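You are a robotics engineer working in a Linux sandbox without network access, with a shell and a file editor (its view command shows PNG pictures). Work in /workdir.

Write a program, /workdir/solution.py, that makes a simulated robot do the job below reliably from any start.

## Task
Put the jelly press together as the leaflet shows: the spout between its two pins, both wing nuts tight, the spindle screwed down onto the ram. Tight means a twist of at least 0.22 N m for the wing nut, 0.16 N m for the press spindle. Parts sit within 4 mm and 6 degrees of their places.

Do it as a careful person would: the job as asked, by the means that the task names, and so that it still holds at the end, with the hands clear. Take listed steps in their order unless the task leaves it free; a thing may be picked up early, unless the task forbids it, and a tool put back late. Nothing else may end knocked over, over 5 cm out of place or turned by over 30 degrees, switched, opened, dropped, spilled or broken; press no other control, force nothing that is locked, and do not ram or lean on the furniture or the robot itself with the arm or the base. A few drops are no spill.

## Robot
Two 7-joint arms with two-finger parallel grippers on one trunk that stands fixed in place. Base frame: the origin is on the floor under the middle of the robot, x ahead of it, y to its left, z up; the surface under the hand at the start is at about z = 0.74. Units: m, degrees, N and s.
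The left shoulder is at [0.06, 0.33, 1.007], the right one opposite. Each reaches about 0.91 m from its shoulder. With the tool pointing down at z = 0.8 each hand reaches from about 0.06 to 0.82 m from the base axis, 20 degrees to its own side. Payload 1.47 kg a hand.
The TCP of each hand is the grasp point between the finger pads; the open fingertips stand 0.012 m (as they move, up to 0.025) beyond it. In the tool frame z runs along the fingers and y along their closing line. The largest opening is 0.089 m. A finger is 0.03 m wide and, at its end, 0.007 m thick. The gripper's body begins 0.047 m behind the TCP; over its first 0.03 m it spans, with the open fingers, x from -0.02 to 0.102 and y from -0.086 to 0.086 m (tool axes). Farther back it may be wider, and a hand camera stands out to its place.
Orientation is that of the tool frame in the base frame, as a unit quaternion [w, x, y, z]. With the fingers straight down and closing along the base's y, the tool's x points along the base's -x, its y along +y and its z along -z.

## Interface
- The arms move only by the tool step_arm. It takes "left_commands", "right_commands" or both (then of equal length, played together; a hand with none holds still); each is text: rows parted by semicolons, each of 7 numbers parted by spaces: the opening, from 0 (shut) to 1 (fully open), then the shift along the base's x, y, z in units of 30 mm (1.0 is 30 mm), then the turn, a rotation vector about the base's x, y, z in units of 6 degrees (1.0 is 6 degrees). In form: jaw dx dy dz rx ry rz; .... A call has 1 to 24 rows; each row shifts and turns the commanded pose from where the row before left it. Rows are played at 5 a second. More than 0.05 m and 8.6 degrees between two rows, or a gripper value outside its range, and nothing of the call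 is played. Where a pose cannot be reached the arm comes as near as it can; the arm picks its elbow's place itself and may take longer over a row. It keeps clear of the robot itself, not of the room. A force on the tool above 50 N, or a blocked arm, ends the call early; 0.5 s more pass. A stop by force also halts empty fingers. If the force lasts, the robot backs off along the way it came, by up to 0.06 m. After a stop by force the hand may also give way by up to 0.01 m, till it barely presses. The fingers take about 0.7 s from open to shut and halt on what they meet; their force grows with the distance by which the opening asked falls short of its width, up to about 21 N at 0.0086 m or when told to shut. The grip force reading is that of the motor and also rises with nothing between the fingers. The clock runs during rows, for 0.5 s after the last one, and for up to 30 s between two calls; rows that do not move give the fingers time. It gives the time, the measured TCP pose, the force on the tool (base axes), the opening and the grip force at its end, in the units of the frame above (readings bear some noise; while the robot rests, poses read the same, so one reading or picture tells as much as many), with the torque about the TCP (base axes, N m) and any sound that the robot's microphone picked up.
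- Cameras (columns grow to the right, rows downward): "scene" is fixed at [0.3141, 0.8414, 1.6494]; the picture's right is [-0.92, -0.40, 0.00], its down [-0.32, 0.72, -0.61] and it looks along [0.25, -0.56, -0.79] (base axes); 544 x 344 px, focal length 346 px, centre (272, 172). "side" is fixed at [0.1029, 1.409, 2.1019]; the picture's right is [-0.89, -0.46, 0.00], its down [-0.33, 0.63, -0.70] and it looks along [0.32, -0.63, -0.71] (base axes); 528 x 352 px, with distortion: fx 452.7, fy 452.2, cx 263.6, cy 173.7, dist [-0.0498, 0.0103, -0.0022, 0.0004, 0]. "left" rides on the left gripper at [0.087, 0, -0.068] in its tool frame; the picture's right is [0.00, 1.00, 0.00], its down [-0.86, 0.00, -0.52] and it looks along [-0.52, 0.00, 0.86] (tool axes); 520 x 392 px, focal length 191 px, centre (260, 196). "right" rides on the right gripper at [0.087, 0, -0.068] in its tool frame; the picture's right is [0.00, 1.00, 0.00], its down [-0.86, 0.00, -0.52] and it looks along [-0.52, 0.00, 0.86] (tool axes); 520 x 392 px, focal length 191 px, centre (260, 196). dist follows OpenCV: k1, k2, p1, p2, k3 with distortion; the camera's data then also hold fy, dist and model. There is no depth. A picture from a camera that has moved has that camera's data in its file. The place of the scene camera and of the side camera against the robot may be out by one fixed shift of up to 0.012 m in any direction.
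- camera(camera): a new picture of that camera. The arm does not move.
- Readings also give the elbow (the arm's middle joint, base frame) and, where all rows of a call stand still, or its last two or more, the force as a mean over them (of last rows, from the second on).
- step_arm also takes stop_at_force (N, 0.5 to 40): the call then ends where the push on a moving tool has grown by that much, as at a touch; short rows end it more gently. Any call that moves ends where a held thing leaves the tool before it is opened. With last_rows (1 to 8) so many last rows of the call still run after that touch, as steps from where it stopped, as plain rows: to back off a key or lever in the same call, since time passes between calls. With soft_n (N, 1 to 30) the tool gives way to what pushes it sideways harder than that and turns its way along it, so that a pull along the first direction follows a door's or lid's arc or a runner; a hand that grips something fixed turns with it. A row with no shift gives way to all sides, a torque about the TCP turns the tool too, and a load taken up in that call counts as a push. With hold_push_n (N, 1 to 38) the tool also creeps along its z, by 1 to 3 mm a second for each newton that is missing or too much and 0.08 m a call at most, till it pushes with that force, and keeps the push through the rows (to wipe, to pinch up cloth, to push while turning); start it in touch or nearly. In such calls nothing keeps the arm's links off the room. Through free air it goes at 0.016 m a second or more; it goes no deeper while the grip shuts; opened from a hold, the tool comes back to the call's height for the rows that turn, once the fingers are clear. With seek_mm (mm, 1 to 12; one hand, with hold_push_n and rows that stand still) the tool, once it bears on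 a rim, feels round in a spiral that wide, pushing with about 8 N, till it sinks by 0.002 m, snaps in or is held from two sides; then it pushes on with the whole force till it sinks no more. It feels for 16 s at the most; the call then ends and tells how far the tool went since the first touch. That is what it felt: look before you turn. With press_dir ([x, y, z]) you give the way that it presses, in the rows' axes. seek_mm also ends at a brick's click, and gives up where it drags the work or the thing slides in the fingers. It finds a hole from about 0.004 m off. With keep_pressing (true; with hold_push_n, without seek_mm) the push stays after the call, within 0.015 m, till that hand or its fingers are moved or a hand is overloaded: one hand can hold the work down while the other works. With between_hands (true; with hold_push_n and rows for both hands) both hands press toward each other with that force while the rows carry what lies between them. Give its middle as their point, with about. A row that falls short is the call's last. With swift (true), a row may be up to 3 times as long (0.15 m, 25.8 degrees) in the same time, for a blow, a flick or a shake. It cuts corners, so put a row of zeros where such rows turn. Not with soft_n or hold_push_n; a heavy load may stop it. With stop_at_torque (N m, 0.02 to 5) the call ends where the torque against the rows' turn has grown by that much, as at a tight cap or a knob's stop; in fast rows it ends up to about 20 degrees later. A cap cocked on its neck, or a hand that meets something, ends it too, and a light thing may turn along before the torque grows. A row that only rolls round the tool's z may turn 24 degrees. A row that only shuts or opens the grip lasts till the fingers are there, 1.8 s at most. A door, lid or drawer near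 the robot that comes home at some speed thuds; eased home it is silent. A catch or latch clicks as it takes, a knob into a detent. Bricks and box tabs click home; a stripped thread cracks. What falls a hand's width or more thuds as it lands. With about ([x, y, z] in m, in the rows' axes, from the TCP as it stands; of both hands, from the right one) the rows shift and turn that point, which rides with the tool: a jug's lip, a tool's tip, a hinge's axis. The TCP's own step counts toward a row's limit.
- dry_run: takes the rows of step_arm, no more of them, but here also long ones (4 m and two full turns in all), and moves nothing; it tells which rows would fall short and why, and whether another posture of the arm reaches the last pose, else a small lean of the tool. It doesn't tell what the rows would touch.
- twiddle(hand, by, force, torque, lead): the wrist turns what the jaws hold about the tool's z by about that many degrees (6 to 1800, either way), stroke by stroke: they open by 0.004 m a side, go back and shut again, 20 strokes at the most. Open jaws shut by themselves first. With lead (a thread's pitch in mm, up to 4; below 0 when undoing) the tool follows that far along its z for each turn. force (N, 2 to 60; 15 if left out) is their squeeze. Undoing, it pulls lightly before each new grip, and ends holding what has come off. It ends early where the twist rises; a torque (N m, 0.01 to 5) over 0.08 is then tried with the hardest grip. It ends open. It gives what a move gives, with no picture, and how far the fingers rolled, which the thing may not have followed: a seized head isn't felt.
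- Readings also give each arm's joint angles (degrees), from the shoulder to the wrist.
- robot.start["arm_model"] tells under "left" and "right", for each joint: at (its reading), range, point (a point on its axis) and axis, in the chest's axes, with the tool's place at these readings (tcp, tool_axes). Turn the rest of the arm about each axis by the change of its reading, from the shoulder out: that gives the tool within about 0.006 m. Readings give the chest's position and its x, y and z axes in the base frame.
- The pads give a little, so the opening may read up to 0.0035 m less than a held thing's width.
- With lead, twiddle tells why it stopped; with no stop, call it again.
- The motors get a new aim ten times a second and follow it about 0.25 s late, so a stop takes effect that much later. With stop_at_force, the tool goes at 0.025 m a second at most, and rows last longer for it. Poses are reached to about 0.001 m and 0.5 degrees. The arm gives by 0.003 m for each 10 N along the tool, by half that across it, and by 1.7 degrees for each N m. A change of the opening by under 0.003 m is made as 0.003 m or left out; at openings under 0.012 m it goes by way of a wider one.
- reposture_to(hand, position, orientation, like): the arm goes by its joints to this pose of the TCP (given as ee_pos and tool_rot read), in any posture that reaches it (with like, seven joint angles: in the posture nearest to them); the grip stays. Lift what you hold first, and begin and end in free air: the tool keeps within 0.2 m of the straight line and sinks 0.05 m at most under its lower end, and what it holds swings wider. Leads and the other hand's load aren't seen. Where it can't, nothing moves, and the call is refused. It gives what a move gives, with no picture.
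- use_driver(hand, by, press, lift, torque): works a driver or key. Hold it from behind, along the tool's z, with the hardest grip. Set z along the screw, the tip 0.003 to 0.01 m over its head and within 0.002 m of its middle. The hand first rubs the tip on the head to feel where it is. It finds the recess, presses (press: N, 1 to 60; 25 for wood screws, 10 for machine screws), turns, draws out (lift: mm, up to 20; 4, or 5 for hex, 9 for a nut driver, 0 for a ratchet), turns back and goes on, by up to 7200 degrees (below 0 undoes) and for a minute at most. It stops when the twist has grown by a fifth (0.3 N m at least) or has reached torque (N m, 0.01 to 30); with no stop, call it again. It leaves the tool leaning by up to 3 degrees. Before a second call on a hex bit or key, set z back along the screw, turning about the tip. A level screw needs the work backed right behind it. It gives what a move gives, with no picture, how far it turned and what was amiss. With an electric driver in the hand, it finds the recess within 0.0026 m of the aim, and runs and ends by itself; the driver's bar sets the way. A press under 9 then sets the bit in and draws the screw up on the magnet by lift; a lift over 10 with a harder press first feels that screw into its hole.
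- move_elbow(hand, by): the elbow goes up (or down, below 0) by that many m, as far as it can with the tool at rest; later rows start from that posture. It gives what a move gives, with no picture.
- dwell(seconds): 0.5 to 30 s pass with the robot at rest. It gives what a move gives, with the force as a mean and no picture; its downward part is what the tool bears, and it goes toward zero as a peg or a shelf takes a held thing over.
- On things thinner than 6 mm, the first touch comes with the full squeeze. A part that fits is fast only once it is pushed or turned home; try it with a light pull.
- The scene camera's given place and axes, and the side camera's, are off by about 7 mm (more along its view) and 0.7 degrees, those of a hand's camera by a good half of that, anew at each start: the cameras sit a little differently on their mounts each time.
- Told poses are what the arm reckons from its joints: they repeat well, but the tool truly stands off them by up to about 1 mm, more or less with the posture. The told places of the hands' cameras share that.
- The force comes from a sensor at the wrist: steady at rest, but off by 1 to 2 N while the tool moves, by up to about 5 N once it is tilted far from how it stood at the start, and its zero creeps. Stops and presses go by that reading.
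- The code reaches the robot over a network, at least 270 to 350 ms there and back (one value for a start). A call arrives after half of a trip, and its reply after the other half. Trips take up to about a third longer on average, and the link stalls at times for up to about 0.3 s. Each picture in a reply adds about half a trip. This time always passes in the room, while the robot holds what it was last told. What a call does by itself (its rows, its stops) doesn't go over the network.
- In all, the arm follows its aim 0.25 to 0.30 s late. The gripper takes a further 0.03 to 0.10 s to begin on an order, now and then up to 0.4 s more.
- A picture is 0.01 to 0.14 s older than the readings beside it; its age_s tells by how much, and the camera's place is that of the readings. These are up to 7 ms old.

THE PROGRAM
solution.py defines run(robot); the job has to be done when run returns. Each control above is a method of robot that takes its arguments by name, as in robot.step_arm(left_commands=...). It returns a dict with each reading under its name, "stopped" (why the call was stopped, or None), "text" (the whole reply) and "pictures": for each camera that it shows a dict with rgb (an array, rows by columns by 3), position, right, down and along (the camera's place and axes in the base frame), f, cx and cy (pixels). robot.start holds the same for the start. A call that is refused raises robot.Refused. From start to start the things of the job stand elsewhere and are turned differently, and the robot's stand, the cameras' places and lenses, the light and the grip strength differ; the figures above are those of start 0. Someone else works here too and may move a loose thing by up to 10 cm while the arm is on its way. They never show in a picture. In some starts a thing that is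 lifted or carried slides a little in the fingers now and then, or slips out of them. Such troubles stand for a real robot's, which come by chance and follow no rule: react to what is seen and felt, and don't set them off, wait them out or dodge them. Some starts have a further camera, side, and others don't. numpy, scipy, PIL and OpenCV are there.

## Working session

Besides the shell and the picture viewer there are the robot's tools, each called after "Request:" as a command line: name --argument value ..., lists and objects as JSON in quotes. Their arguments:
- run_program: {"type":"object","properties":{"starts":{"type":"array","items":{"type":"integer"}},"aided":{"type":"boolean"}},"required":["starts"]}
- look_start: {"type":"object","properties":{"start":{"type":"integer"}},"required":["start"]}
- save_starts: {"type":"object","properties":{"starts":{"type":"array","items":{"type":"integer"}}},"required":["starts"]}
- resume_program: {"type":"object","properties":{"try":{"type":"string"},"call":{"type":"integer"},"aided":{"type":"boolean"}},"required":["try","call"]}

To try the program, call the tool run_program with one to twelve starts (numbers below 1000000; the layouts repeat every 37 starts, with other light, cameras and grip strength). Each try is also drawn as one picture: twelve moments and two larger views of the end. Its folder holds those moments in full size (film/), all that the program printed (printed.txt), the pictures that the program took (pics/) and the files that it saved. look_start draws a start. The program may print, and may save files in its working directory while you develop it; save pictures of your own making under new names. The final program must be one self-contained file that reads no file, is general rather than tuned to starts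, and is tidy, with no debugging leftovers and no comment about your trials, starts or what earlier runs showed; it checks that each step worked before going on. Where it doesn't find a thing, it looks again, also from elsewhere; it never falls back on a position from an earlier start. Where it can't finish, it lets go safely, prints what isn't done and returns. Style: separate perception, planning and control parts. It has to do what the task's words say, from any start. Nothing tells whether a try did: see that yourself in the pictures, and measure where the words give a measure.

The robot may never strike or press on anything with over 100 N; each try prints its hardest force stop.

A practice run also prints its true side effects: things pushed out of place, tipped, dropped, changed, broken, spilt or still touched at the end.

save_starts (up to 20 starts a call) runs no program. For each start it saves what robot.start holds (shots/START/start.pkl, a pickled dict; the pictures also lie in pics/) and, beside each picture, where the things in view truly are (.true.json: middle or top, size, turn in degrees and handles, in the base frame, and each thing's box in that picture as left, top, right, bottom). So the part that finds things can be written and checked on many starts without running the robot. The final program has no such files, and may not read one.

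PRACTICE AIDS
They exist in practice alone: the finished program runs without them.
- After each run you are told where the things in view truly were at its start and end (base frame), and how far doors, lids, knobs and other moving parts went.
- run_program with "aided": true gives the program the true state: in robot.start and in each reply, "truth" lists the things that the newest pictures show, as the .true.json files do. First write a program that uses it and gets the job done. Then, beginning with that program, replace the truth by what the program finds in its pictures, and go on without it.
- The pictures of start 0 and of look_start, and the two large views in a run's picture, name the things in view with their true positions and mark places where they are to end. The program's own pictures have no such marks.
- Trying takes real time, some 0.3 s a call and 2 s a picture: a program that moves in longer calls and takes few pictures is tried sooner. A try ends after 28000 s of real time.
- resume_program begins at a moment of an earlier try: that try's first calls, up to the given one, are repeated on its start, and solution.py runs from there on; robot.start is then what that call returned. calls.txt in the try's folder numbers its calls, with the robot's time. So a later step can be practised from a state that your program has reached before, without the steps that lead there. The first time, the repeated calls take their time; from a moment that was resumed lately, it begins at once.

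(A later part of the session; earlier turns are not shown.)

```bash
cd /workdir && cat src/e_search.py src/e_world.py
```

```text
# =============================================================================================
# Perception: searching for parts
# =============================================================================================

# How many there are of a kind; its paints; how many turns about its z leave it the same (0 if it
# is round); the turns in which it rests on a flat top; the least merit at which it is believed.
Kind = namedtuple("Kind", "count paints symmetry rests least")
UPRIGHT = np.zeros(3)
KINDS = {
    "stand": Kind(1, ("green",), 1, (UPRIGHT,), 0.25),
    "yoke": Kind(1, ("green",), 2, (UPRIGHT,), 0.25),
    "ring": Kind(1, ("grey", "black"), 9, (UPRIGHT,), 0.25),
    "rack": Kind(1, ("walnut",), 2, (UPRIGHT,), 0.25),
    "board": Kind(1, ("walnut",), 1, (UPRIGHT,), 0.25),
    "hoop": Kind(1, ("red",), 9, (UPRIGHT,), 0.25),
    "pan": Kind(1, ("white",), 1, (UPRIGHT,), 0.17),
    "stave": Kind(9, ("oak",), 2, (UPRIGHT, X * 90 * DEG, Y * 90 * DEG), 0.37),
    "ram": Kind(1, ("walnut", "oak"), 0, (UPRIGHT, X * 111 * DEG), 0.25),
    "spindle": Kind(1, ("black", "grey"), 6, (X * 90 * DEG,), 0.25),
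    "washer": Kind(2, ("white", "grey"), 0, (UPRIGHT,), 0.45),
    "nut": Kind(2, ("speck",), 2, (UPRIGHT, X * 102 * DEG), 0.47),
}
SUPPORTS = ("rack", "board")
SPINDLE_SEAT = shift(95 * MM, 0, 11 * MM)     # in the frame of the board


def resting(shape, vector):
    """The pose in which a turned body rests on z = 0 with its middle over the origin."""
    pose = turn(vector)
    x, y, _ = carry(pose, shape.middle)
    return shift(-x, -y, -carry(pose, shape.corners)[:, 2].min()) @ pose if norm(vector) else pose


def painted(view, kind):
    return sum(view.paints[name] for name in KINDS[kind].paints)


def best_views(views, point, count):
    showing = [view for view in views if view.shows(point + 0.02 * np.array([X, Y, -X, -Y])).any()]
    return sorted(showing, key=lambda view: norm(view.eye - point))[:count]


def evidence(views, images, masks, cells, levels, cell):
    """For a stack of level grids, the mean over the views of what they show at each cell."""
    sums = np.zeros((levels, *cells.shape[:2], 2), np.float32)
    for view, image, mask in zip(views, images, masks):
        pair = np.dstack([image, np.ones_like(image)]) * (mask == 0)[..., None]
        weight = (view.project(cells)[1] > 0.05) * (0.4 / norm(cells - view.eye)) ** 2
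        weight = np.repeat(weight[..., None], 2, -1).astype(np.float32)
        lens = np.array([[view.focal, 0, view.centre[0]], [0, view.focal, view.centre[1]],
                         [0, 0, 1]]) @ view.pose[:3, :3].T
        for level in range(levels):
            plane = np.c_[cell * Y, cell * X, cells[0, 0] + level * cell * Z - view.eye]
            sums[level] += weight * cv2.warpPerspective(
                pair, lens @ plane, cells.shape[1::-1],
                flags=cv2.INTER_LINEAR | cv2.WARP_INVERSE_MAP)
    return sums[..., 0] / (sums[..., 1] + 0.3)


def probes_of(thing, cell):
    """Points just inside a thing's edges, which count for it, and beside it, which count against."""
    shape = thing.shape
    outward = unit(shape.edges.first + shape.edges.second)
    inner, outer = (shape.edges.points + k * outward for k in (-0.6 * cell, 1.6 * cell))
    inner = carry(thing.pose, inner[shape.distance(inner) < 0.3 * MM])
    outer = carry(thing.pose, outer[shape.distance(outer) > cell])
    outer = outer[thing.entry(outer + 0.2 * Z, outer - 0.2 * Z) == 1]
    count = int(np.clip(shape.radius / MM * 1.5, 50, 200))
    inner, outer = (p[np.linspace(0, len(p) - 1, count).astype(int)] for p in (inner, outer))
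    return np.vstack([inner, outer]), np.repeat([1, -0.7], count).astype(np.float32) / count


def likely_poses(kind, views, known, region):
    """Poses within a convex region at which the kind's paints fill its model, best first."""
    shape, (count, paints, symmetry, rests, _) = SHAPES[kind], KINDS[kind]
    cell = 4 * MM if shape.radius > 0.03 else 2.5 * MM
    cells = grid(region.min(0) - shape.radius - 0.04, region.max(0) + shape.radius + 0.04, cell)
    masked = [thing for thing in known if thing.kind not in SUPPORTS or "walnut" in paints]
    top = 0.02 + max(carry(resting(shape, vector), shape.corners)[:, 2].max() for vector in rests)
    images = [np.maximum(painted(view, kind), 0.3 - 0.3 * view.paints["table"])
              if kind != "nut" else painted(view, kind) for view in views]
    volume = evidence(views, images, [view.covered(masked) | view.hand for view in views],
                      cells, int(top / cell) + 2, cell)
    inside = depth_inside(region, cells) > 0
    nearest = ndimage.distance_transform_edt((volume.max(0) < 0.35) | ~inside) * cell
    hollow = max(shape.distance(shape.middle[None])[0], 0)
    middles = np.argwhere(inside & (nearest < hollow + 3 * cell))
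    if not len(middles):
        return []
    feet = cells[tuple(middles.T)]
    feet[:, 2] = ground_under(known, feet)
    strides = np.array(volume.strides)[[1, 2, 0]] // volume.itemsize
    starts = np.c_[middles, np.round((feet[:, 2] - TABLE) / cell)].astype(int) @ strides
    found = []
    for vector in rests:
        rest = resting(shape, vector)
        probes, weights = probes_of(Thing(kind, rest), cell)
        period = 2 * np.pi / (1 if norm(vector) else symmetry or np.inf)
        steps = max(1, int(np.ceil(period / min(20 * DEG, 1.6 * cell / shape.radius))))
        for k in range(steps):
            spin = turn(Z * period * k / steps)
            spots = np.round(carry(spin, probes) / cell).astype(int)
            spots[:, 2] = np.clip(spots[:, 2], 0, len(volume) - 1)
            scores = volume.take(starts[:, None] + spots @ strides, mode="clip") @ weights
            for _ in range(count + 6):
                i = scores.argmax()
                if scores[i] < 0.08:
                    break
                found.append((scores[i], shift(*feet[i]) @ spin @ rest))
                scores[np.abs(middles - middles[i]).max(1) * cell < 0.016] = 0
    return [pose for _, pose in sorted(found, key=lambda pair: -pair[0])]


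def paint_share(thing, views, others):
    """The share of the thing's expected surface that shows its paints."""
    faces, normals = (column[:300] for column in thing.shape.faces)
    points, normals = carry(thing.pose, faces), normals @ thing.pose[:3, :3].T
    marks = [np.zeros(3)]
    for view in views:
        front = points[np.sum(unit(view.eye - points) * normals, 1) > 0.3]
        shown = front[view.shows(front, [other for other in others if other is not thing])]
        marks.append(view.sample(painted(view, thing.kind), view.project(shown)[0]))
    return np.concatenate(marks).mean()


def merit(thing, views, others):
    return edge_support(thing, views, others)[0] * np.sqrt(paint_share(thing, views, others))


def freedom(thing):
    """How a loose thing may be moved in a fit."""
    lying = tilt_of(thing.pose) > 5 * DEG
    if lying and thing.kind == "stave":
        return LOOSE
    spread = FLAT if KINDS[thing.kind].symmetry or lying else ROUND
    return spread + UPWARD * (thing.pose[2, 3] > TABLE + MM)


def overlap(first, second):
    if norm(first.middle - second.middle) > first.shape.radius + second.shape.radius:
        return False
    points = carry(inverse(second.pose) @ first.pose, first.shape.faces.points[:60])
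    return np.mean(second.shape.distance(points) < 1.5 * MM) > 0.25


def polish(thing, views, others):
    """Refit a thing from nearby poses for as long as that helps; tell its merit."""
    symmetry, extent = KINDS[thing.kind].symmetry, norm(thing.shape.corners[:, :2]).max()
    slide, swing = min(0.012, extent / 4), min(0.012 / extent, 15 * DEG)
    moves = [shift(*way * slide) for way in (X, -X, Y, -Y)]
    if thing.shape.high[0] > 2 * thing.shape.high[1]:
        moves += [shift(2.2 * slide), shift(-2.2 * slide)]
    moves += [turn(Z * angle) for angle in (swing, -swing, np.pi)[:(0, 3, 2)[min(symmetry, 2)]]]
    views, others = best_views(views, thing.middle, 6), [o for o in others if o is not thing]
    best, tried = -1, [np.eye(4)]
    for _ in range(4):
        rivals = [thing.moved(thing.pose @ move) for move in tried]
        for rival in rivals:
            fit([rival], [freedom(rival)], views, others, (2.8, 2, 1.4, 1, 1))
        merits = [merit(rival, views, others) for rival in rivals]
        if max(merits) < best + 0.01:
            break
        best, thing.pose, tried = max(merits), rivals[np.argmax(merits)].pose, moves
    return best


def search(kind, views, known, region, wanted):
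    """The likeliest further things of a kind, each fitted to the pictures, with their merits."""
    shape, least, found = SHAPES[kind], KINDS[kind].least, []
    poses = [board.pose @ SPINDLE_SEAT @ turn(Z * k * 30 * DEG) for board in known for k in (0, 1)
             if (board.kind, kind) == ("board", "spindle")]
    poses += likely_poses(kind, views, known, region)
    distinct = (9 if KINDS[kind].symmetry == 9 else 25) * DEG
    while poses and len(found) < wanted + (10 if shape.radius < 0.03 else 4):
        middle = carry(poses[0], shape.middle)
        near = [norm(carry(pose, shape.middle) - middle) < 0.02 for pose in poses]
        rivals = []
        for pose in itertools.compress(poses, near):
            if len(rivals) < 5 and all(apart(pose, other.pose)[1] > distinct for other in rivals):
                rivals.append(Thing(kind, pose))
        close = best_views(views, middle, 6)
        others = known + [thing for thing, value in found if value > least]
        for thing in rivals:
            fit([thing], [freedom(thing)], close, others)
        merits = [merit(thing, close, others) for thing in rivals]
        best, value = rivals[np.argmax(merits)], max(merits)
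        if 0.5 * least < value < 0.55:
            value = polish(best, close, others)
        poses = [pose for pose, gone in zip(poses, near)
                 if not gone and not (value > least and overlap(Thing(kind, pose), best))]
        if not any(overlap(best, other) for other in others if other.kind not in SUPPORTS):
            found.append((best, value))
        if sum(value > least + 0.1 for _, value in found) >= wanted:
            break
    return sorted(found, key=lambda pair: -pair[1])


# =============================================================================================
# Perception: what is believed about the room
# =============================================================================================

LARGE = ("stand", "yoke", "ring", "rack", "board", "hoop", "pan")
SMALL = ("washer", "nut")


class World:
    """The table and the things on it."""

    def __init__(self):
        self.things, self.outline = [], None

    def every(self, kind):
        return [thing for thing in self.things if thing.kind == kind]

    def loose(self, kind):
        return [thing for thing in self.every(kind) if not thing.fitted]

    def fitted(self, kind):
        return [thing for thing in self.every(kind) if thing.fitted]

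    def besides(self, *things):
        return [thing for thing in self.things if thing not in things]

    def missing(self, kind):
        return KINDS[kind].count - len(self.every(kind))

    def chart(self, views, lenses):
        """Find the table and the things in a first survey, and calibrate the lenses on them."""
        region = grown(self.outline, 0.02)
        self.find(LARGE, views, region, 0.7)
        fit(self.things, [FLAT] * len(self.things), views, (), (5, 4, 3, 3, 2, 2), lenses)
        self.things = [thing for thing in self.things
                       if polish(thing, views, self.things) > KINDS[thing.kind].least]
        for kinds in (LARGE, ("stave", "ram", "spindle")):
            self.find(kinds, views, region)
            fit(self.things, [freedom(thing) for thing in self.things], views, (),
                (2, 2, 1.4, 1.4, 1, 1), lenses)
        self.things += find_clutter(views, self.things, self.outline)
        for board in self.every("board"):
            self.find(("washer",), views, grown(board.cloud[:, :2], 0.01))

    def find(self, kinds, views, region, leniency=1.0):
        """Search a region for the missing things of some kinds."""
        for kind in filter(self.missing, kinds):
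            known = [thing for thing in self.things if thing.kind != "clutter"
                     or (kind in SMALL and thing.shape.high[2] > TABLE + 0.05)]
            found = search(kind, views, known, region, self.missing(kind))
            note("found", kind, [(round(v, 2), t.middle.round(3), round(tilt_of(t.pose) / DEG)) for t, v in found[:self.missing(kind) + 1]])
            self.things += [thing for thing, value in found[:self.missing(kind)]
                            if value > leniency * KINDS[kind].least]

    def take_stock(self, views, region, kinds):
        """From new pictures, forget what has left a region and look there for what is missing."""
        for thing in list(self.things):
            if thing.fitted or depth_inside(region, thing.middle) < 0:
                continue
            if thing.kind == "clutter":
                gone = thing.shape.radius < 0.1
            else:
                gone = (self.in_sight(thing, views)
                        and polish(thing, views, self.things) < 0.8 * KINDS[thing.kind].least)
            if gone:
                note("gone", thing.kind, thing.middle)
                self.things.remove(thing)
        self.find([kind for kind in KINDS if kind in kinds or kind not in SMALL], views, region)
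        self.things += find_clutter(views, self.things, self.outline, region)

    def in_sight(self, thing, views):
        """Whether the pictures would show enough of a thing to tell that it is there."""
        points = carry(thing.pose, thing.shape.faces.points[:60])
        return any(norm(view.eye - thing.middle) < 0.5
                   and view.shows(points, self.besides(thing)).mean() > 0.55 for view in views)

    def confirm(self, thing, view, spread=None, focus=None):
        """Refit a thing to a new picture, if the picture bears it out."""
        trial, others = thing.moved(thing.pose), self.besides(thing)
        fit([trial], [freedom(thing) if spread is None else spread], [view], others,
            (3, 2, 1.4, 1, 1, 1), focus=focus)
        value = merit(trial, [view], others)
        note("confirm", thing.kind, round(value, 2), (trial.middle - thing.middle) / MM, turn_vector(trial.pose @ inverse(thing.pose)) / DEG)
        if value < 0.6 * KINDS[thing.kind].least:
            return False
        thing.pose = trial.pose
        return True
```

```bash
cd /workdir && cat src/f_route.py src/g_grips.py src/g_views.py
```

```text
# =============================================================================================
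# Planning: reach, clearance and routes
# =============================================================================================

LONGEST_ARM = 0.642       # from shoulder to wrist, with the elbow still a little bent
FLANGE = 0.247            # from the TCP back to the level of the wrist joint
WRIST_OFFSET = 0.076      # from the tool's axis to the wrist joint
ROW_SHIFT, ROW_TURN = 0.035, 8 * DEG
OVER_LOOSE_THINGS = TABLE + 0.115
BERTH = 0.02              # clearance kept while crossing the table

Load = namedtuple("Load", "shape pose")               # a held part; its pose is in the tool's frame
Route = namedtuple("Route", "across down joints")


class Chain:
    """The joints of one arm."""

    def __init__(self, model, chest):
        self.zero, self.limits = np.radians(model["at"]), np.radians(model["range"])
        self.points = carry(chest, model["point"])
        self.axes = unit(np.array(model["axis"]) @ chest[:3, :3].T)
        self.shoulder = self.points[0]
        self.tool = chest @ shift(*model["tcp"])
        self.tool[:3, :3] = chest[:3, :3] @ np.array(model["tool_axes"]).T
        quarter, half = (np.array([turned_about(p, a * angle)
                                   for p, a in zip(self.points, self.axes)])
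                         for angle in (np.pi / 2, np.pi))
        self.fixed = (np.eye(4) + half) / 2
        self.cosine, self.sine = np.eye(4) - self.fixed, quarter - self.fixed

    def forward(self, joints):
        """The tool's pose, and a point and the direction of each joint's axis."""
        angles = (joints - self.zero)[:, None, None]
        frames = np.array(list(itertools.accumulate(
            self.fixed + np.cos(angles) * self.cosine + np.sin(angles) * self.sine, np.matmul)))
        points, axes = (np.einsum("nij,nj->ni", frames[:, :3, :3], v)
                        for v in (self.points, self.axes))
        return frames[-1] @ self.tool, points + frames[:, :3, 3], axes

    def solve(self, joints, tool):
        """The joints that the least motion leads to for this pose, or None."""
        for _ in range(12):
            now, points, axes = self.forward(joints)
            error = np.r_[origin(tool) - origin(now), turn_vector(tool @ inverse(now))]
            if norm(error) < 1e-3:
                inside = np.all(np.abs(joints - self.limits.mean(1))
                                < np.ptp(self.limits, axis=1) / 2 - 3 * DEG)
                return joints if inside else None
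            slopes = np.hstack([np.cross(axes, origin(now) - points), axes])
            step = slopes @ np.linalg.solve(slopes.T @ slopes + 1e-4 * np.eye(6), error)
            joints = joints + step * min(1, 0.3 / np.abs(step).max())
        return None

    def stretch(self, tools):
        """About how far the wrist stands from the shoulder at each pose."""
        axis = tools[..., :3, 2]
        back = self.shoulder - tools[..., :3, 3] + FLANGE * axis
        along = np.sum(back * axis, -1)
        return np.hypot(along, norm(back - along[..., None] * axis) - WRIST_OFFSET)

    def wrist_angle(self, tools):
        """About how far the last joint is turned from the middle of its range at each pose."""
        side, axis = tools[..., :3, 0], tools[..., :3, 2]
        level = side + (axis - Z) * side[..., 2:] / (1.0001 - axis[..., 2:])
        out = tools[..., :3, 3] - self.shoulder
        return wrap(np.arctan2(level[..., 1], level[..., 0]) - np.arctan2(out[..., 1], out[..., 0]))

    def effort(self, tools):
        """How awkward each pose is for the arm; infinite if it is out of reach."""
        lean, stretch, wrist = lean_of(tools), self.stretch(tools), abs(self.wrist_angle(tools))
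        cost = lean + 10 * np.maximum(stretch - 0.61, 0) + np.maximum(wrist - 125 * DEG, 0)
        return np.where((lean < 58 * DEG) & (stretch < LONGEST_ARM) & (wrist < 155 * DEG),
                        cost, np.inf)

    def pulled_in(self, tool):
        """The pose, drawn level toward the shoulder till it is within reach."""
        inward = unit((self.shoulder - origin(tool)) * (1, 1, 0))
        for _ in range(20):
            excess = self.stretch(tool) - LONGEST_ARM
            if excess < 0.1 * MM:
                break
            tool = shift(*inward * excess) @ tool
        return tool

    def balls(self, joints):
        """Middles of balls that cover the links; the first ones cover the column."""
        tool, points, _ = self.forward(joints)
        bones = [self.shoulder - 0.26 * Z, *points[[0, 2, 3, 4]],
                 origin(tool) - FLANGE * tool[:3, 2]]
        return np.vstack([np.linspace(a, b, n) for a, b, n in
                          zip(bones, bones[1:], (7, 7, 2, 9, 3))])


class Room:
    """What a moving hand must keep clear of: points on things, and balls on the robot."""

    LINK = 0.06

    def __init__(self, points, robot_balls=()):
        self.points = np.reshape(points, (-1, 3))
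        self.balls = np.reshape(robot_balls, (-1, 3))
        self.tree = cKDTree(self.points)

    def gap(self, shape, pose, enough=BERTH):
        """The clearance of a body from the things, the table aside."""
        near = self.tree.query_ball_point(carry(pose, shape.middle), shape.radius + enough,
                                          return_sorted=False)
        gap = shape.gap(carry(inverse(pose), self.points[near]), enough)
        return min(gap, shape.gap(carry(inverse(pose), self.balls), enough + self.LINK) - self.LINK)

    def hand_gap(self, tool, opening, load=None, enough=BERTH):
        gap = self.gap(gripper(opening), tool, enough)
        return min(gap, self.gap(load.shape, tool @ load.pose, enough)) if load else gap

    def links_clear(self, balls):
        """Whether an arm's moving links are clear of the table, the things and the robot."""
        balls = balls[14:]
        others = norm(balls[:, None] - self.balls[7:]).min(initial=1) - 2 * self.LINK
        things = self.tree.query(balls, distance_upper_bound=0.1)[0].min() - self.LINK
        return min(others, things, balls[:, 2].min() - self.LINK - TABLE) > 0.005


def lowest(tool, opening, load=None):
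    """The height of the lowest point of a hand and what it holds."""
    low = carry(tool, gripper(opening).corners)[:, 2].min()
    return min(low, carry(tool @ load.pose, load.shape.corners)[:, 2].min()) if load else low


def glide(start, end, spin=None, when=(0, 1), step=ROW_SHIFT):
    """Tool poses along a line, turning by spin about the vertical over a part of the way."""
    (yaw, lean), (last_yaw, last_lean) = yaw_and_lean(start), yaw_and_lean(end)
    spin = wrap(last_yaw - yaw) if spin is None else spin
    moves = norm(origin(end) - origin(start)) / step
    turns = 1.05 * np.hypot(spin, norm(last_lean - lean)) / ROW_TURN
    knots = np.unique([0, *when, 1])
    poses = []
    for a, b in zip(knots, knots[1:]):
        count = max(moves * (b - a), turns if a == when[0] else 0, 1e-6)
        for t in np.linspace(a, b, int(np.ceil(count)) + 1)[1:]:
            share = np.interp(t, when, (0, 1))
            poses.append(tool_pose(origin(start) + t * (origin(end) - origin(start)),
                                   yaw + share * spin, lean + share * (last_lean - lean)))
    return poses


def follow(chain, joints, poses, room):
    """The joints at the end of a way, or None if the arm can't go it."""
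    for pose in poses:
        joints = chain.solve(joints, pose)
        if joints is None or not room.links_clear(chain.balls(joints)):
            return None
    return joints


def find_route(chain, joints, start, goal, room, opening, load=None):
    """A route that leads up, across and down to the goal; or None."""
    def column(foot, height):
        line = glide(foot, raised(foot, height - foot[2, 3]), step=0.02)
        return [foot] + [chain.pulled_in(pose) for pose in line]

    def clear(poses, margin):
        return all(room.hand_gap(pose, opening, load, margin + MM) >= margin for pose in poses)

    margins = [min(0.006, room.hand_gap(end, opening, load) - 0.7 * MM) for end in (start, goal)]
    base = max(end[2, 3] + max(0, OVER_LOOSE_THINGS - lowest(end, opening, load))
               for end in (start, goal))
    spin = wrap(yaw_and_lean(goal)[0] - yaw_and_lean(start)[0])
    for height in base + np.array([0, 0.02, 0.045, 0.07, 0.1, 0.14, 0.18, 0.23]):
        up, down = column(start, height), column(goal, height)[::-1]
        if not (clear(up, margins[0]) and clear(down, margins[1])):
            return None
        for way, when in itertools.product((spin, spin - np.copysign(2 * np.pi, spin)),
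                                           ((0, 1), (0.5, 1), (0, 0.5))):
            across = [chain.pulled_in(pose) for pose in glide(up[-1], down[0], way, when)]
            if min(lowest(pose, opening, load) for pose in across) < OVER_LOOSE_THINGS - 0.01:
                continue
            if clear(across, BERTH - MM):
                end = follow(chain, joints, up[1:] + across + down[1:], room)
                if end is not None:
                    return Route(up[1:] + across, down[1:], end)
    return None


# =============================================================================================
# Planning: grips, seats and transfers
# =============================================================================================

# Where a part can be pinched: a point between the pads, the closing line, the part's width there
# and how far below the point the fingers reach.
Pinch = namedtuple("Pinch", "point axis width depth")
Grip = namedtuple("Grip", "pose width")               # the tool's pose is in the part's frame
Take = namedtuple("Take", "hand thing grip opening")


def pinches(point, axis, width, depths, degrees=(0,)):
    return [Pinch(carry(turn(Z * angle * DEG), MM * np.array(point)),
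                  carry(turn(Z * angle * DEG), unit(axis)), width * MM, depth * MM)
            for angle in degrees for depth in depths]


PINCHES = {
    "pan": pinches((87.9, 0, 13), (3, 0, -1), 4.1, (7,), range(40, 321, 20)),
    "ring": pinches((56, 0, 13), X, 24, (11, 3.5), range(0, 360, 40)),
    "stave": pinches((0, 0, 87), Y, 6.2, (8,)) + pinches((0, 0, 87), X, 27, (8,))
    + [pinch for z in (66, 48) for pinch in
       pinches((0, 0, z), Y, 12, (11,)) + pinches((0, 0, z), X, 30.8, (5,))],
    "hoop": pinches((62.2, 0, 12), X, 4.4, (10, 3.5), range(0, 360, 40)),
    "ram": pinches((0, 0, 88), X, 32, (14,), range(0, 180, 15)),
    "yoke": pinches((0, 0, 8), Y, 34.8, (6,)),
    "washer": pinches((0, 0, 2), X, 21.4, (4, 1.3), range(0, 180, 15)),
    "nut": pinches((0, 0, 17), Y, 3.2, (4,)) + pinches((0, 0, 17), X, 44.4, (2,)),
    "spindle": pinches((0, 0, 67.3), Y, 48, (8,), (0, 60, 120))
    + pinches((0, 0, 67.3), X, 51.8, (12,), (0, 60, 120)),
}


def grips(kind, pose):
    """The grips on a part in a pose, from above or leaning about the closing line."""
    found = []
    for pinch in PINCHES[kind]:
        point, axis = carry(pose, pinch.point), pose[:3, :3] @ pinch.axis
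        if abs(axis[2]) > 0.45:
            continue
        down = unit(axis[2] * axis - Z)
        aside = np.cross(axis, down)
        for lean, flip in itertools.product(np.radians([0, 20, -20, 35, -35, 45, -45, 55, -55]), (1, -1)):
            along, corner = np.cos(lean) * down + np.sin(lean) * aside, 0.015 * np.sin(lean)
            tip = point + (pinch.depth - abs(corner)) * down + corner * aside
            tool = shift(*tip - finger_length(pinch.width) * along)
            tool[:3, :3] = np.c_[np.cross(flip * axis, along), flip * axis, along]
            found.append(Grip(inverse(pose) @ tool, pinch.width))
    return found


# How a part goes in: its height over its seat when it may first touch, and when it is let go.
Fitting = namedtuple("Fitting", "entry release")
FITTINGS = {
    "pan": Fitting(11 * MM, 0), "ring": Fitting(8 * MM, 0), "stave": Fitting(14 * MM, 0),
    "hoop": Fitting(18 * MM, 10.5 * MM), "ram": Fitting(81.3 * MM, 0), "yoke": Fitting(30 * MM, 0),
    "washer": Fitting(14 * MM, 3 * MM), "nut": Fitting(0, 0), "spindle": Fitting(0, 0),
}


class Seat(namedtuple("Seat", "base local entry release")):
    """A place for a part, in the frame of the thing that takes it, or on the table."""

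    @property
    def pose(self):
        return self.base.pose @ self.local if self.base else self.local


def free_seats(world, kind):
    """The next place for a part of a kind, in each of the turns that it may have there."""
    stand, = world.every("stand")
    base = {"ring": "pan", "stave": "ring", "hoop": "ring", "ram": "ring", "spindle": "yoke"}
    base = world.fitted(base[kind])[0] if kind in base else stand
    spots = {
        "pan": [place(0, 0, PLATE, -90 * DEG)],
        "ring": [shift(z=4 * MM)],
        "stave": [turn(Z * NINTH * k) @ place(SOCKET, 0, 4 * MM, 90 * DEG) for k in range(9)],
        "hoop": [shift(z=81.5 * MM)],
        "ram": [shift(z=18 * MM)],
        "yoke": [shift(z=POST_TOP)],
        "washer": [shift(x, 0, POST_TOP + 16 * MM) for x in (POST, -POST)],
        "nut": [shift(x, 0, STUD_TOP) for x in (POST, -POST)],
        "spindle": [shift(z=22 * MM)],
    }[kind]
    spots = [spot for spot in spots if all(
        norm((origin(base.pose @ spot) - origin(other.pose))[:2]) > 0.015
        for other in world.fitted(kind))]
    spot = max(spots, key=lambda spot: abs(origin(inverse(stand.pose) @ base.pose @ spot)[0]))
    turns = 12 if kind in ("ram", "washer", "nut", "spindle") else KINDS[kind].symmetry
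    return [Seat(base, spot @ turn(Z * 2 * np.pi * k / turns), *FITTINGS[kind])
            for k in range(turns)]


def cheapest(options, extra):
    """Go through (least cost, option) pairs by their full cost, finding extra costs as needed."""
    waiting = []
    for count, (least, option) in enumerate(sorted(options, key=lambda pair: pair[0])):
        while waiting and waiting[0][0] <= least:
            yield heapq.heappop(waiting)[2]
        cost = least + extra(*option)
        if cost < np.inf:
            heapq.heappush(waiting, (cost, count, option))
    yield from (option for *_, option in sorted(waiting))


def crowding(gap):
    return np.inf if gap < 0.6 * MM else max(0.0, 1 - gap / (6 * MM)) ** 2


def column_gap(room, tool, opening, height=0.06):
    """The clearance of a hand that comes straight down to a pose."""
    gap = lowest(tool, opening) - TABLE + 5.3 * MM
    if gap < 5.3 * MM:
        return 0
    for lift in np.arange(0, height + MM, 0.015):
        gap = min(gap, room.gap(gripper(opening), raised(tool, lift), 6 * MM))
        if gap < 0:
            break
    return gap


def approach(rooms, thing, grip):
    """The opening with which to come down on a thing, and the cost of how close that is."""
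    tool, options = thing.pose @ grip.pose, []
    if gripper(grip.width + 3 * MM).gap(carry(inverse(grip.pose), thing.shape.cloud), MM) < 0:
        return 0, np.inf
    for margin in (11 * MM, 7 * MM, 4 * MM):
        opening = max(grip.width + 2 * margin, 0.013)
        cost = crowding(column_gap(rooms[thing], tool, opening)) + 2 * crowding(margin - MM)
        cost += 9 * (column_gap(Room(thing.cloud), raised(tool, MM), opening, 0.02) < 0.6 * MM)
        options.append((cost, -opening))
        if cost == 0:
            break
    cost, opening = min(options)
    return -opening, cost if cost < 9 else np.inf


def parting(grip):
    """The opening with which a part is let go."""
    return max(grip.width + 7 * MM, 0.013)


class Planner:
    """Chooses the hand, the grip and the place for each move of a part."""

    def __init__(self, world, chains):
        self.world, self.chains = world, chains

    def room(self, *without, balls=()):
        clouds = [thing.cloud for thing in self.world.besides(*without)]
        return Room(np.vstack([np.zeros((0, 3))] + clouds), balls)

    def transfers(self, things, seats, most_lean, prices=0):
        """Takes, each with a seat, by which a thing gets to one of the seats; the best first."""
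        rooms = {thing: self.room(thing) for thing in things}
        goals, options = np.array([seat.pose for seat in seats]), []
        lifts = np.array([shift(z=seat.entry + 5 * MM) for seat in seats])
        for thing in things:
            for grip, (hand, chain) in itertools.product(grips(thing.kind, thing.pose),
                                                         self.chains.items()):
                pick, puts = chain.effort(thing.pose @ grip.pose), goals @ grip.pose
                if pick < np.inf:
                    costs = pick + chain.effort(lifts @ puts) + prices
                    costs += 0.3 * norm(goals[:, :3, 3] - origin(thing.pose))
                    costs[lean_of(puts) > most_lean] = np.inf
                    options += [(costs[i], (hand, thing, grip, seats[i]))
                                for i in np.argsort(costs)[:6] if costs[i] < np.inf]
        approaches = {}

        def extra(hand, thing, grip, seat):
            if id(grip) not in approaches:
                approaches[id(grip)] = approach(rooms, thing, grip)
            if approaches[id(grip)][1] == np.inf:
                return np.inf
            tool = raised(seat.pose, seat.release) @ grip.pose
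            return approaches[id(grip)][1] + crowding(column_gap(rooms[thing], tool, parting(grip)))

        for hand, thing, grip, seat in cheapest(options, extra):
            yield Take(hand, thing, grip, approaches[id(grip)][0]), seat

    def direct(self, kind):
        """Transfers of a loose part of a kind straight to its seat."""
        lean = (22 if kind == "pan" else 3) * DEG
        return self.transfers(self.world.loose(kind), free_seats(self.world, kind), lean)

    def relays(self, thing):
        """Transfers of a part to where it stands upright and can be taken to its seat."""
        kind, shape = thing.kind, thing.shape
        finals = np.array([seat.pose for seat in free_seats(self.world, kind)])
        seats, prices = self.resting_places(thing)
        goals, onward = np.array([seat.pose for seat in seats]), np.full(len(seats), np.inf)
        for grip, chain in itertools.product(grips(kind, np.eye(4)), self.chains.values()):
            if lean_of(grip.pose) < (22 if kind == "pan" else 3) * DEG:
                onward = np.minimum(onward, chain.effort(goals @ grip.pose)
                                    + chain.effort(finals @ grip.pose).min())
        return self.transfers([thing], seats, np.pi, prices + onward)

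    def resting_places(self, thing):
        """Seats where a part can stand for a while, and the cost of how crowded each is."""
        if thing.kind == "spindle":
            seats = [Seat(board, SPINDLE_SEAT @ turn(Z * k * 15 * DEG), 24 * MM, 0)
                     for board in self.world.every("board") for k in range(24)]
            return seats, np.zeros(len(seats))
        outline = self.world.outline
        cells = grid(outline.min(0), outline.max(0), 0.025).reshape(-1, 3)
        extent = norm(thing.shape.corners[:, :2]).max()
        points = np.vstack([other.cloud for other in self.world.besides(thing)])
        gaps = cKDTree(points[:, :2]).query(cells[:, :2])[0] - extent
        edge = depth_inside(outline, cells) - extent
        reach = np.max([norm(cells - chain.shoulder) for chain in self.chains.values()], 0)
        prices = 8 * np.maximum(0.07 - gaps, 0) + 8 * np.maximum(0.07 - edge, 0)
        usable = np.flatnonzero((gaps > 0.015) & (edge > 0.02) & (reach < 1.15))
        angles = np.arange(0, 360, 20) * DEG
        return ([Seat(None, place(*cells[i], angle), 0, 0) for i in usable for angle in angles],
                np.repeat(prices[usable], len(angles)))


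# =============================================================================================
# Planning: where to look from
# =============================================================================================

SURVEY_HEIGHT = TABLE + 0.32


def coverage(view, cells):
    """How well a view shows each cell from each of four sides."""
    sight = view.eye - cells
    sides = np.array([X, Y, -X, -Y])
    facing = np.maximum(unit(sight * (1, 1, 0)) @ sides.T, 0) ** 2
    sharpness = np.minimum(0.42 / norm(sight), 1.1) ** 3
    return facing * (sharpness * view.shows(cells))[:, None]


def next_views(chains, views, cells, outline, count, least_gain):
    """The hands and tool poses whose pictures would add the most to what is seen of the cells."""
    options = []
    for hand, chain in chains.items():
        for radius, bearing, facing in itertools.product(
                (0.32, 0.42, 0.52, 0.62), np.arange(-120, 121, 15) * DEG,
                np.arange(45, 316, 45) * DEG):
            point = chain.shoulder * (1, 1, 0) + radius * heading(bearing) + SURVEY_HEIGHT * Z
            own_side = point[1] * np.sign(chain.shoulder[1]) > -0.1
            if own_side and -0.06 < depth_inside(outline, point):
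                tool = tool_pose(point, bearing + facing)
                options.append((hand, tool, coverage(views[0].imagined(tool), cells)))
    covered, chosen = sum(coverage(view, cells) for view in views), []
    while options and len(chosen) < count:
        gains = [np.mean(np.exp(-2 * covered) * (1 - np.exp(-2 * more))) for *_, more in options]
        if max(gains) < least_gain:
            break
        hand, tool, more = options.pop(int(np.argmax(gains)))
        covered = covered + more
        chosen.append((hand, tool))
    return chosen


def views_round(chains, point, height, count):
    """Hands and tool poses that show a point from several sides, with the camera over it."""
    chosen = []
    for yaw in np.arange(count) * 2 * np.pi / count:
        options = []
        for (hand, chain), turned in itertools.product(chains.items(), np.radians([0, 25, -25])):
            tool = chain.pulled_in(tool_pose(point * (1, 1, 0) + height * Z
                                             - 0.02 * heading(yaw + turned), yaw + turned))
            aside = norm((origin(tool) - point)[:2])
            if abs(chain.wrist_angle(tool)) < 150 * DEG:
                options.append((aside + 0.05 * abs(turned) + 0.1 * chain.stretch(tool), hand, tool))
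        chosen += [option[1:] for option in sorted(options, key=lambda option: option[0])[:1]]
    return chosen
```

```bash
cd /workdir && cat src/h_arm.py src/i_hands.py src/j_job.py devtail.py show.py dev.py data.py
```

```text
# =============================================================================================
# Control: one arm's motions and touches
# =============================================================================================


class Trouble(Exception):
    """A step did not work out; the text says which and how."""


def read_pose(reply, hand):
    w, *axis = unit(reply[hand + "_tool_rot"])
    angle = wrap(2 * np.arctan2(norm(axis), w))
    return shift(*reply[hand + "_ee_pos"]) @ turn(unit(axis) * angle)


def step_between(start, end):
    return np.r_[origin(end) - origin(start), turn_vector(end @ inverse(start))]


STILL = np.zeros(6)


class Arm:
    """One arm with its gripper and camera."""

    def __init__(self, robot, hand):
        self.robot, self.hand = robot, hand
        chest = shift(*robot.start["chest position"])
        chest[:3, :3] = np.array(robot.start["chest axes"]).T
        self.chain = Chain(robot.start["arm_model"][hand], chest)
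        self.lens, self.held, self.load = Lens(), None, None
        self.read(robot.start)
        self.jaw = self.opening

    def read(self, reply):
        self.reply = reply
        self.tool = read_pose(reply, self.hand)
        self.joints = np.radians(reply[self.hand + "_joint angles"])
        self.opening = reply[self.hand + "_grip_width"]
        self.force = np.array(reply[self.hand + "_contact_force"])
        self.torque = np.array(reply[self.hand + "_ft_torque"])
        if self.held:
            self.held.pose = self.tool @ self.load.pose

    def hold(self, thing):
        """Take it that a thing, or nothing, now rides with the tool."""
        self.held = thing
        self.load = thing and Load(thing.shape, inverse(self.tool) @ thing.pose)

    def rows(self, steps, **options):
        """Play steps, each a shift and a rotation vector; tell why they were stopped, if so."""
        text = "; ".join(" ".join(f"{value:.4f}" for value in (
            np.clip(self.jaw / WIDEST, 0, 1), *step[:3] / 0.03, *step[3:] / (6 * DEG)))
            for step in np.reshape(steps, (-1, 6)))
        self.read(self.robot.step_arm(**{self.hand + "_commands": text}, **options))
        return self.reply["stopped"]

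    def travel(self, poses):
        """Go through poses in free air."""
        while poses:
            chunk, poses = [self.tool] + poses[:22], poses[22:]
            steps = [step_between(a, b) for a, b in zip(chunk, chunk[1:])]
            stopped = self.rows(steps + [STILL] * (not poses))
            distance, angle = apart(self.tool, chunk[-1])
            if stopped or distance > 0.008 or angle > 3 * DEG:
                raise Trouble(f"the {self.hand} arm did not arrive ({stopped or 'fell short'})")

    def nudge(self, step, pace=0.02, **options):
        """Shift and turn by a step, in rows no longer than the pace, and come to rest."""
        step = np.r_[step, STILL][:6]
        count = int(np.clip(np.ceil(max(norm(step[:3]) / pace, norm(step[3:]) / (4 * DEG))), 1, 22))
        return self.rows([step / count] * count + [STILL] * 2, **options)

    def move(self, goal, pace=0.02, **options):
        return self.nudge(step_between(self.tool, goal), pace, **options)

    def set_jaw(self, opening):
        self.jaw = opening
        self.rows([STILL] * 3)

    def look(self):
        picture = self.robot.camera(camera=self.hand)["pictures"][self.hand]
        return View(picture, self.lens, self.opening)


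# =============================================================================================
# Control: looking, taking and putting
# =============================================================================================


class Lost(Trouble):
    """A thing is not where it was believed to be."""

    def __init__(self, thing):
        super().__init__(f"the {thing.kind} is not where it was")
        self.thing = thing


# Offsets to try when a part doesn't go in, in units of its clearance.
FEELERS = [(0, 0)] + [radius * heading(angle * DEG)[:2] for radius, angles in (
    (1, (90, 270, 0, 180)), (1.5, (45, 135, 225, 315)), (2, (0, 180, 90, 270)),
    (2.5, (30, 150, 210, 330)), (3, (0, 180, 90, 270, 60, 120, 240, 300))) for angle in angles]


class Hands:
    """Both arms, at work among the things of a world."""

    def __init__(self, robot):
        self.world = World()
        self.arms = {hand: Arm(robot, hand) for hand in HANDS}
        self.chains = {hand: arm.chain for hand, arm in self.arms.items()}
        self.planner = Planner(self.world, self.chains)
        self.parked = set()

    def room(self, arm, *without):
        return self.planner.room(arm.held, *without, balls=arm.chain.balls(arm.joints)[:7])

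    def route(self, arm, goal):
        return find_route(arm.chain, arm.joints, arm.tool, goal, self.room(arm),
                          max(arm.opening, arm.jaw), arm.load)

    def go(self, arm, goal, stay_above=False):
        route = self.route(arm, goal)
        if route is None:
            raise Trouble(f"the {arm.hand} hand finds no clear way")
        arm.travel(route.across + route.down * (not stay_above))

    def park(self, arm):
        if arm.hand not in self.parked:
            side = np.sign(arm.chain.shoulder[1])
            self.go(arm, tool_pose((0.3, side * 0.55, SURVEY_HEIGHT + 0.02), side * 130 * DEG))
            self.parked.add(arm.hand)

    def use(self, hand):
        """One arm, with the other out of its way."""
        for other in self.arms.values():
            if other.hand != hand:
                self.park(other)
        self.parked.discard(hand)
        return self.arms[hand]

    def tour(self, stops):
        """Pictures from some hands and poses, in a handy order."""
        def detour(stop):
            hand, tool = stop
            return 9 * (hand in self.parked) + np.dot(apart(self.arms[hand].tool, tool), (1, 0.2))

        views, stops = [], list(stops)
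        while stops:
            hand, tool = stops.pop(np.argmin([detour(stop) for stop in stops]))
            arm = self.use(hand)
            arm.jaw = WIDEST
            route = self.route(arm, tool)
            if route:
                arm.travel(route.across + route.down)
                views.append(arm.look())
        return views

    def survey(self, views):
        """Pictures that, with the given ones, show all of the table that is within reach."""
        for count in (6, 9):
            outline = self.world.outline = table_outline(views)
            if outline is None:
                raise Trouble("the table is not in sight")
            cells = grid(outline.min(0), outline.max(0), 0.04)
            near = np.min([norm(cells - chain.shoulder) for chain in self.chains.values()], 0) < 0.97
            cells = cells[near & (depth_inside(outline, cells) > 0)]
            views = views + self.tour(next_views(self.chains, views, cells, outline, count, 0.012))
        self.world.outline = table_outline(views)
        return views

    def look(self, arm):
        """A picture, to which the pose of a held part is fitted."""
        view = arm.look()
        if arm.held:
            if not self.world.confirm(arm.held, view, play_in_hand(arm.held, arm.tool)):
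                note("HELD NOT CONFIRMED")
            arm.hold(arm.held)
        return view

    def choose(self, transfers):
        """The first of some transfers for which the arm finds its way; or None."""
        for take, seat in itertools.islice(transfers, 12):
            arm, tool = self.arms[take.hand], take.thing.pose @ take.grip.pose
            load = Load(take.thing.shape, inverse(take.grip.pose))
            room = self.room(arm, take.thing)
            there = find_route(arm.chain, arm.joints, arm.tool, tool, room, take.opening)
            goal = raised(seat.pose, seat.entry + 4 * MM) @ take.grip.pose
            if there and find_route(arm.chain, there.joints, tool, goal, room, take.grip.width, load):
                return take, seat
            note("no route for", take.hand, take.thing.kind, "there" if not there else "on", origin(tool), yaw_and_lean(tool)[0] / DEG, lean_of(tool) / DEG)
        return None

    def take(self, take):
        """Pick a thing up and lift it clear of what it rested on."""
        arm, thing, grip = self.use(take.hand), take.thing, take.grip
        note("TAKE", take.hand, thing.kind, thing.middle, "lean", lean_of(thing.pose @ grip.pose) / DEG, "width", grip.width, "opening", take.opening)
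        arm.jaw = take.opening
        above = thing.cloud[:, 2].max() + 0.012 - lowest(thing.pose @ grip.pose, take.opening)
        for stay_above in (True, False):
            goal = arm.chain.pulled_in(raised(thing.pose @ grip.pose, above))
            self.go(arm, goal, stay_above)
            if not self.world.confirm(thing, self.look(arm)):
                raise Lost(thing)
        goal = thing.pose @ grip.pose
        arm.move(arm.chain.pulled_in(raised(goal, above - 0.004)))
        if arm.move(goal, 0.005, stop_at_force=6) and apart(arm.tool, goal)[0] > 2.5 * MM:
            arm.nudge(Z * above)
            raise Lost(thing)
        arm.set_jaw(0)
        if not -5 * MM < arm.opening - grip.width < 2.5 * MM:
            arm.set_jaw(take.opening)
            arm.nudge(Z * above)
            raise Lost(thing)
        centring = carry(inverse(arm.tool), origin(goal))[1] * arm.tool[:3, 1]
        thing.pose = shift(*-centring) @ thing.pose
        arm.hold(thing)
        arm.move(arm.chain.pulled_in(raised(arm.tool, 0.03)), 0.005)
        self.look(arm)
        return arm

    def aim(self, arm, seat, height):
        """The tool's pose at which its load stands at a height over a seat."""
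        return raised(seat.pose, height) @ inverse(arm.load.pose)

    def sight(self, arm, seat):
        """Fit the load and the seat's base to one picture."""
        view = self.look(arm)
        if seat.base and not self.world.confirm(seat.base, view, FLAT + UPWARD):
            raise Lost(seat.base)
        note("   off", carry(inverse(seat.pose), origin(arm.held.pose)) / MM, turn_vector(inverse(seat.pose) @ arm.held.pose) / DEG)

    def put(self, arm, seat):
        """Bring the load onto a seat and let it go."""
        hover = seat.entry + 4 * MM
        self.go(arm, self.aim(arm, seat, hover + 4 * MM), stay_above=True)
        self.sight(arm, seat)
        self.go(arm, self.aim(arm, seat, hover + 4 * MM))
        self.sight(arm, seat)
        arm.move(self.aim(arm, seat, hover))
        self.sight(arm, seat)
        arm.move(self.aim(arm, seat, hover))
        if seat.entry:
            self.enter(arm, seat)
        left = arm.held.pose[2, 3] - seat.pose[2, 3] - seat.release
        arm.nudge(-Z * (left + MM * (not seat.release)), 0.002, stop_at_force=5)
        self.sight(arm, seat)
        self.let_go(arm)

    def enter(self, arm, seat):
        """Feel for the way in, with light touches round the place that was seen."""
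        free, last = arm.force, np.zeros(2)
        arm.nudge(-Z * 6.5 * MM, 0.0015)
        for offset in FEELERS[1:]:
            if (arm.force - free)[2] < 2.5:
                return
            aside = arm.tool[:3, :2] @ (offset - last) * 0.6 * MM
            up, aside, last = np.r_[Z * 3.5 * MM, 0, 0, 0], np.r_[aside, 0, 0, 0], np.array(offset)
            arm.rows([up, STILL, aside, STILL, -up / 2, -up / 2, STILL, STILL, STILL])
        raise Trouble(f"the {arm.held.kind} does not go in")

    def let_go(self, arm):
        thing = arm.held
        arm.hold(None)
        arm.set_jaw(max(arm.opening + 9 * MM, 0.013))
        above = thing.cloud[:, 2].max() + 0.01 - lowest(arm.tool, arm.opening)
        arm.move(arm.chain.pulled_in(raised(arm.tool, max(above, 0.01))), 0.008)


# =============================================================================================
# The job
# =============================================================================================

ORDER = ("pan", "ring", "stave", "hoop", "ram", "yoke", "washer", "nut", "spindle")


class Job(Hands):
    def begin(self, start):
        views = [View(start["pictures"][hand], arm.lens, arm.opening)
                 for hand, arm in self.arms.items()]
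        for arm in self.arms.values():
            arm.move(raised(arm.tool, max(SURVEY_HEIGHT - arm.tool[2, 3], 0)))
        self.world.chart(self.survey(views), [arm.lens for arm in self.arms.values()])

    def look_round(self, point, kinds, height=TABLE + 0.24, count=3, radius=0.15):
        region = grown(point[:2], radius)
        self.world.take_stock(self.tour(views_round(self.chains, point, height, count)), region, kinds)

    def fit_one(self, kind):
        for _ in range(8):
            checkpoint(self, kind)
            try:
                if self.try_fit(kind):
                    return
            except Lost as lost:
                note("LOST", lost)
                self.world.things.remove(lost.thing)
                self.look_round(lost.thing.middle, (kind,))
        raise Trouble(f"the {kind} is not fitted")

    def try_fit(self, kind):
        plan = self.choose(self.planner.direct(kind))
        if plan:
            take, seat = plan
            arm = self.take(take)
            self.put(arm, seat)
            thing = take.thing
            thing.pose = raised(thing.pose, seat.pose[2, 3] - thing.pose[2, 3])
            ok = self.world.confirm(thing, arm.look(), LOOSE * 0.2)
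            note("SEATED", kind, ok, carry(inverse(seat.pose), origin(thing.pose)) / MM, turn_vector(inverse(seat.pose) @ thing.pose) / DEG)
            thing.pose = place(*origin(thing.pose)[:2], seat.pose[2, 3], yaw_of(thing.pose))
            thing.fitted = True
            return True
        for thing in self.world.loose(kind):
            plan = self.choose(self.planner.relays(thing))
            if plan:
                take, seat = plan
                note("RELAY to", origin(seat.pose), yaw_of(seat.pose) / DEG)
                self.put(self.take(take), seat)
                thing.pose = place(*origin(thing.pose)[:2], seat.pose[2, 3], yaw_of(thing.pose))
                return False
        raise Trouble(f"no way to move the {kind}")

    def finish(self):
        try:
            for kind in ORDER[:7]:
                while len(self.world.fitted(kind)) < KINDS[kind].count:
                    self.fit_one(kind)
            checkpoint(self, "end")
        except Trouble as trouble:
            print("Not done:", trouble)
            note("TROUBLE", trouble)


def run(robot):
    job = Job(robot)
    job.begin(robot.start)
    job.finish()


import os, pickle, time
np.set_printoptions(precision=3, suppress=True, linewidth=200)
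_log = open("log.txt", "w"); _calls = [0]; _t0 = time.process_time()
def note(*a):
    _log.write("[%d %.0fs] " % (_calls[0], time.process_time() - _t0) + " ".join("%.3f" % x if isinstance(x, float) else str(x) for x in a).replace("np.float64", "").replace("array", "") + "\n"); _log.flush()

class Spy:
    def __init__(self, robot, start=None): self._r = robot; self.start = start or robot.start; self.Refused = robot.Refused
    def __getattr__(self, n):
        f = getattr(self._r, n)
        def g(**k):
            flush(); _calls[0] += 1
            try: r = f(**k)
            except Exception as e:
                note("   !", n, repr(e)[:300]); _calls[0] -= 1; raise
            if n != "camera":
                h = k.get("hand") or ("left" if "left_commands" in k else "right")
                o = {a: b for a, b in k.items() if "commands" not in a and a != "hand"}
                rows = np.array([x.split() for x in k.get(h + "_commands", "0 0 0 0 0 0 0").split(";")], float)
                extra = [l for l in r["text"].split("\n") if "sound" in l.lower() or n != "step_arm" and ":" not in l]
                note("   .", h[0], n if n != "step_arm" else "%dx%s" % (len(rows), (rows.sum(0)[1:] * [30, 30, 30, 6, 6, 6]).round(1)), o or "", "p", (np.array(r[h + "_ee_pos"]) * 1e3).round(1), "F", r[h + "_contact_force"], "T", r[h + "_ft_torque"], "w%.1f" % (r[h + "_grip_width"] * 1e3), r["stopped"] or "", extra or "")
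                self.last = {a: b for a, b in r.items() if a != "pictures"}; self.last_call = _calls[0]
            return r
        return g

def checkpoint(job, label):
    spy = job.arms["left"].robot
    st = dict(start={**{k: v for k, v in spy.start.items() if k != "pictures"}, **spy.last}, outline=job.world.outline, parked=set(job.parked),
              things=[(t.kind, t.pose, t.fitted, t.shape.solids if t.kind == "clutter" else None) for t in job.world.things],
              arms={h: (a.lens.error, a.jaw) for h, a in job.arms.items()})
    pickle.dump(st, open("ck_%d.pkl" % _calls[0], "wb")); note("CHECKPOINT", label)

def restore(robot, run, call):
    st = pickle.load(open("/workdir/runs/%s/ck_%d.pkl" % (run, call), "rb")); _calls[0] = call
    spy = Spy(robot, st["start"]); spy.last = st["start"]
    job = Job(spy); job.world.outline = st["outline"]; job.parked = st["parked"]
    for k, p, f, s in st["things"]:
        t = Thing(k, p, Shape(s, 6 * MM) if s else None); t.fitted = f; job.world.things.append(t)
    for h, (e, j) in st["arms"].items(): job.arms[h].lens.error, job.arms[h].jaw = e, j
    return job

_look = Arm.look
_pending = []
def flush():
    for n, d, w in _pending:
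        d["after"] = [(t.kind, t.pose) for t in w.things if t.kind != "clutter"]; pickle.dump(d, open("v_%d.pkl" % n, "wb"))
    _pending.clear()
def look(self):
    v = _look(self); w = self.dev_world
    _pending.append((_calls[0], dict(hand=self.hand, opening=self.opening, lens=self.lens.error, told=v.told, focal=v.focal, centre=v.centre,
                     things=[(t.kind, t.pose) for t in w.things if t.kind != "clutter"]), w))
    return v
Arm.look = look
_init = Job.__init__
def init(self, robot):
    _init(self, robot)
    for a in self.arms.values(): a.dev_world = self.world
Job.__init__ = init
_run = run
def run(robot):
    try:
        if "experiment" in globals(): return experiment(robot)
        if RESUME: return restore(robot, *RESUME).finish()
        _run(Spy(robot))
    finally: flush()
"""show.py run call[,call..] [scale] [crop half px] [kind]: the program's pictures with the beliefs at the next look overlaid"""
from dev import *
from mont import mont
import os
def getview(run,c):
    d='/workdir/runs/'+run; m=pickle.load(open(f'{d}/v_{c}.pkl','rb'))
    f=sorted(glob.glob(f"{d}/pics/{c:03d}_{m['hand']}.png"))
    if not f:
        base=min(int(x.split('_')[-1][:-4]) for x in glob.glob(d+'/v_*.pkl')); print('no pic',c,sorted(os.listdir(d+'/pics'))[:6]); return None,None
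    L=Lens(); L.error=m['lens']; t=m['told']
    v=View(dict(rgb=cv2.imread(f[0])[...,::-1],f=m['focal'],cx=m['centre'][0]+.5,cy=m['centre'][1]+.5,right=t[:3,0],down=t[:3,1],along=t[:3,2],position=t[:3,3]),L,m['opening'])
    return v,[Thing(k,p) for k,p in m.get('after',m['things'])]
if __name__=='__main__':
    run=sys.argv[1]; sc=float(sys.argv[3]) if len(sys.argv)>3 else 1.5; h=int(sys.argv[4]) if len(sys.argv)>4 else 0; ims=[]
    for c in sys.argv[2].split(','):
        v,K=getview(run,int(c.rstrip('r')))
        if v is None: continue
        tip=carry(v.tool,(0,0,float(sys.argv[5]) if len(sys.argv)>5 else 0.04))
        ims.append(draw(v,[] if c.endswith('r') else K,sc,(tip,h) if h else None))
    mont(ims,'v/a.png',max(1,min(len(ims),int(1900/ims[0].shape[1]))),1)
import glob,pickle,time,sys
exec(''.join(open(f).read() for f in sorted(glob.glob('/workdir/src/*.py'))))
np.set_printoptions(precision=4,suppress=True,linewidth=170)
def draw(view,things,scale=3,crop=None,others=None,gamma=1):
    im=cv2.resize((view.rgb[...,::-1]**gamma*255).astype(np.uint8),None,fx=scale,fy=scale,interpolation=cv2.INTER_CUBIC)
    P=[]
    for t in things:
        i=visible_edges(view,t,things if others is None else others)
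        if not len(i): continue
        _,px,n,_=edge_normals(view,t,i); P.append(px)
        for p,m in zip((px+0.5)*scale-0.5,n):
            d=np.array([m[1],-m[0]])*1.5
            cv2.line(im,tuple(((p-d)*8).astype(int)),tuple(((p+d)*8).astype(int)),(255,255,0),1,cv2.LINE_AA,3)
    if crop is not None:
        c=(view.project(crop[0])[0]*scale).astype(int); h=crop[1]
        im=cv2.copyMakeBorder(im,2*h,2*h,2*h,2*h,0); c=np.clip(c,-h,np.array([520,392])*scale+h).astype(int); im=im[c[1]+h:c[1]+3*h,c[0]+h:c[0]+3*h]
    return im[::-1,::-1].copy()
def note(*a): pass
from dev import *
from truth import things as truth_things
from mont import mont
NAMES={'jelly press stand':'stand','juice pan':'pan','socket ring':'ring','oak stave':'stave','basket hoop':'hoop','wooden ram':'ram','press yoke':'yoke','thick washer':'washer'}
def from_truth(t):
    k=NAMES.get(t['name'])
    if k is None: return None
    yaw=(t['yaw']-(90 if k in('pan','ring','hoop') else 0))*DEG
    sh=SHAPES[k]; R=turn(Z*yaw); p=np.array(t['centre'])-carry(R,sh.middle)
    if abs(p[2]-TABLE)<0.002 or k=='stand': p[2]=TABLE
    th=Thing(k,shift(*p)@R); th.t=t; return th
def truth(layout): return [x for x in map(from_truth,truth_things(layout%37)) if x]
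def runs(pat='0[01][90]'): return sorted(glob.glob(f'/workdir/runs/{pat}_start*'))
def num(d): return int(d.split('start')[-1])
def load(d):
    L={h:Lens() for h in HANDS}
    return [View(s,L[s['cam']],s.get('opening',0.0888)) for s in pickle.load(open(d+'/shots.pkl','rb'))],L
def rd(n): return [d for d in runs() if num(d)==n][0]
def found(n):
    d=rd(n); V,L=load(d); E,K=pickle.load(open(d+'/found.pkl','rb'))
    for h in L: L[h].error=E[h]
    return V,L,[Thing(k,p) for k,p in K]
```

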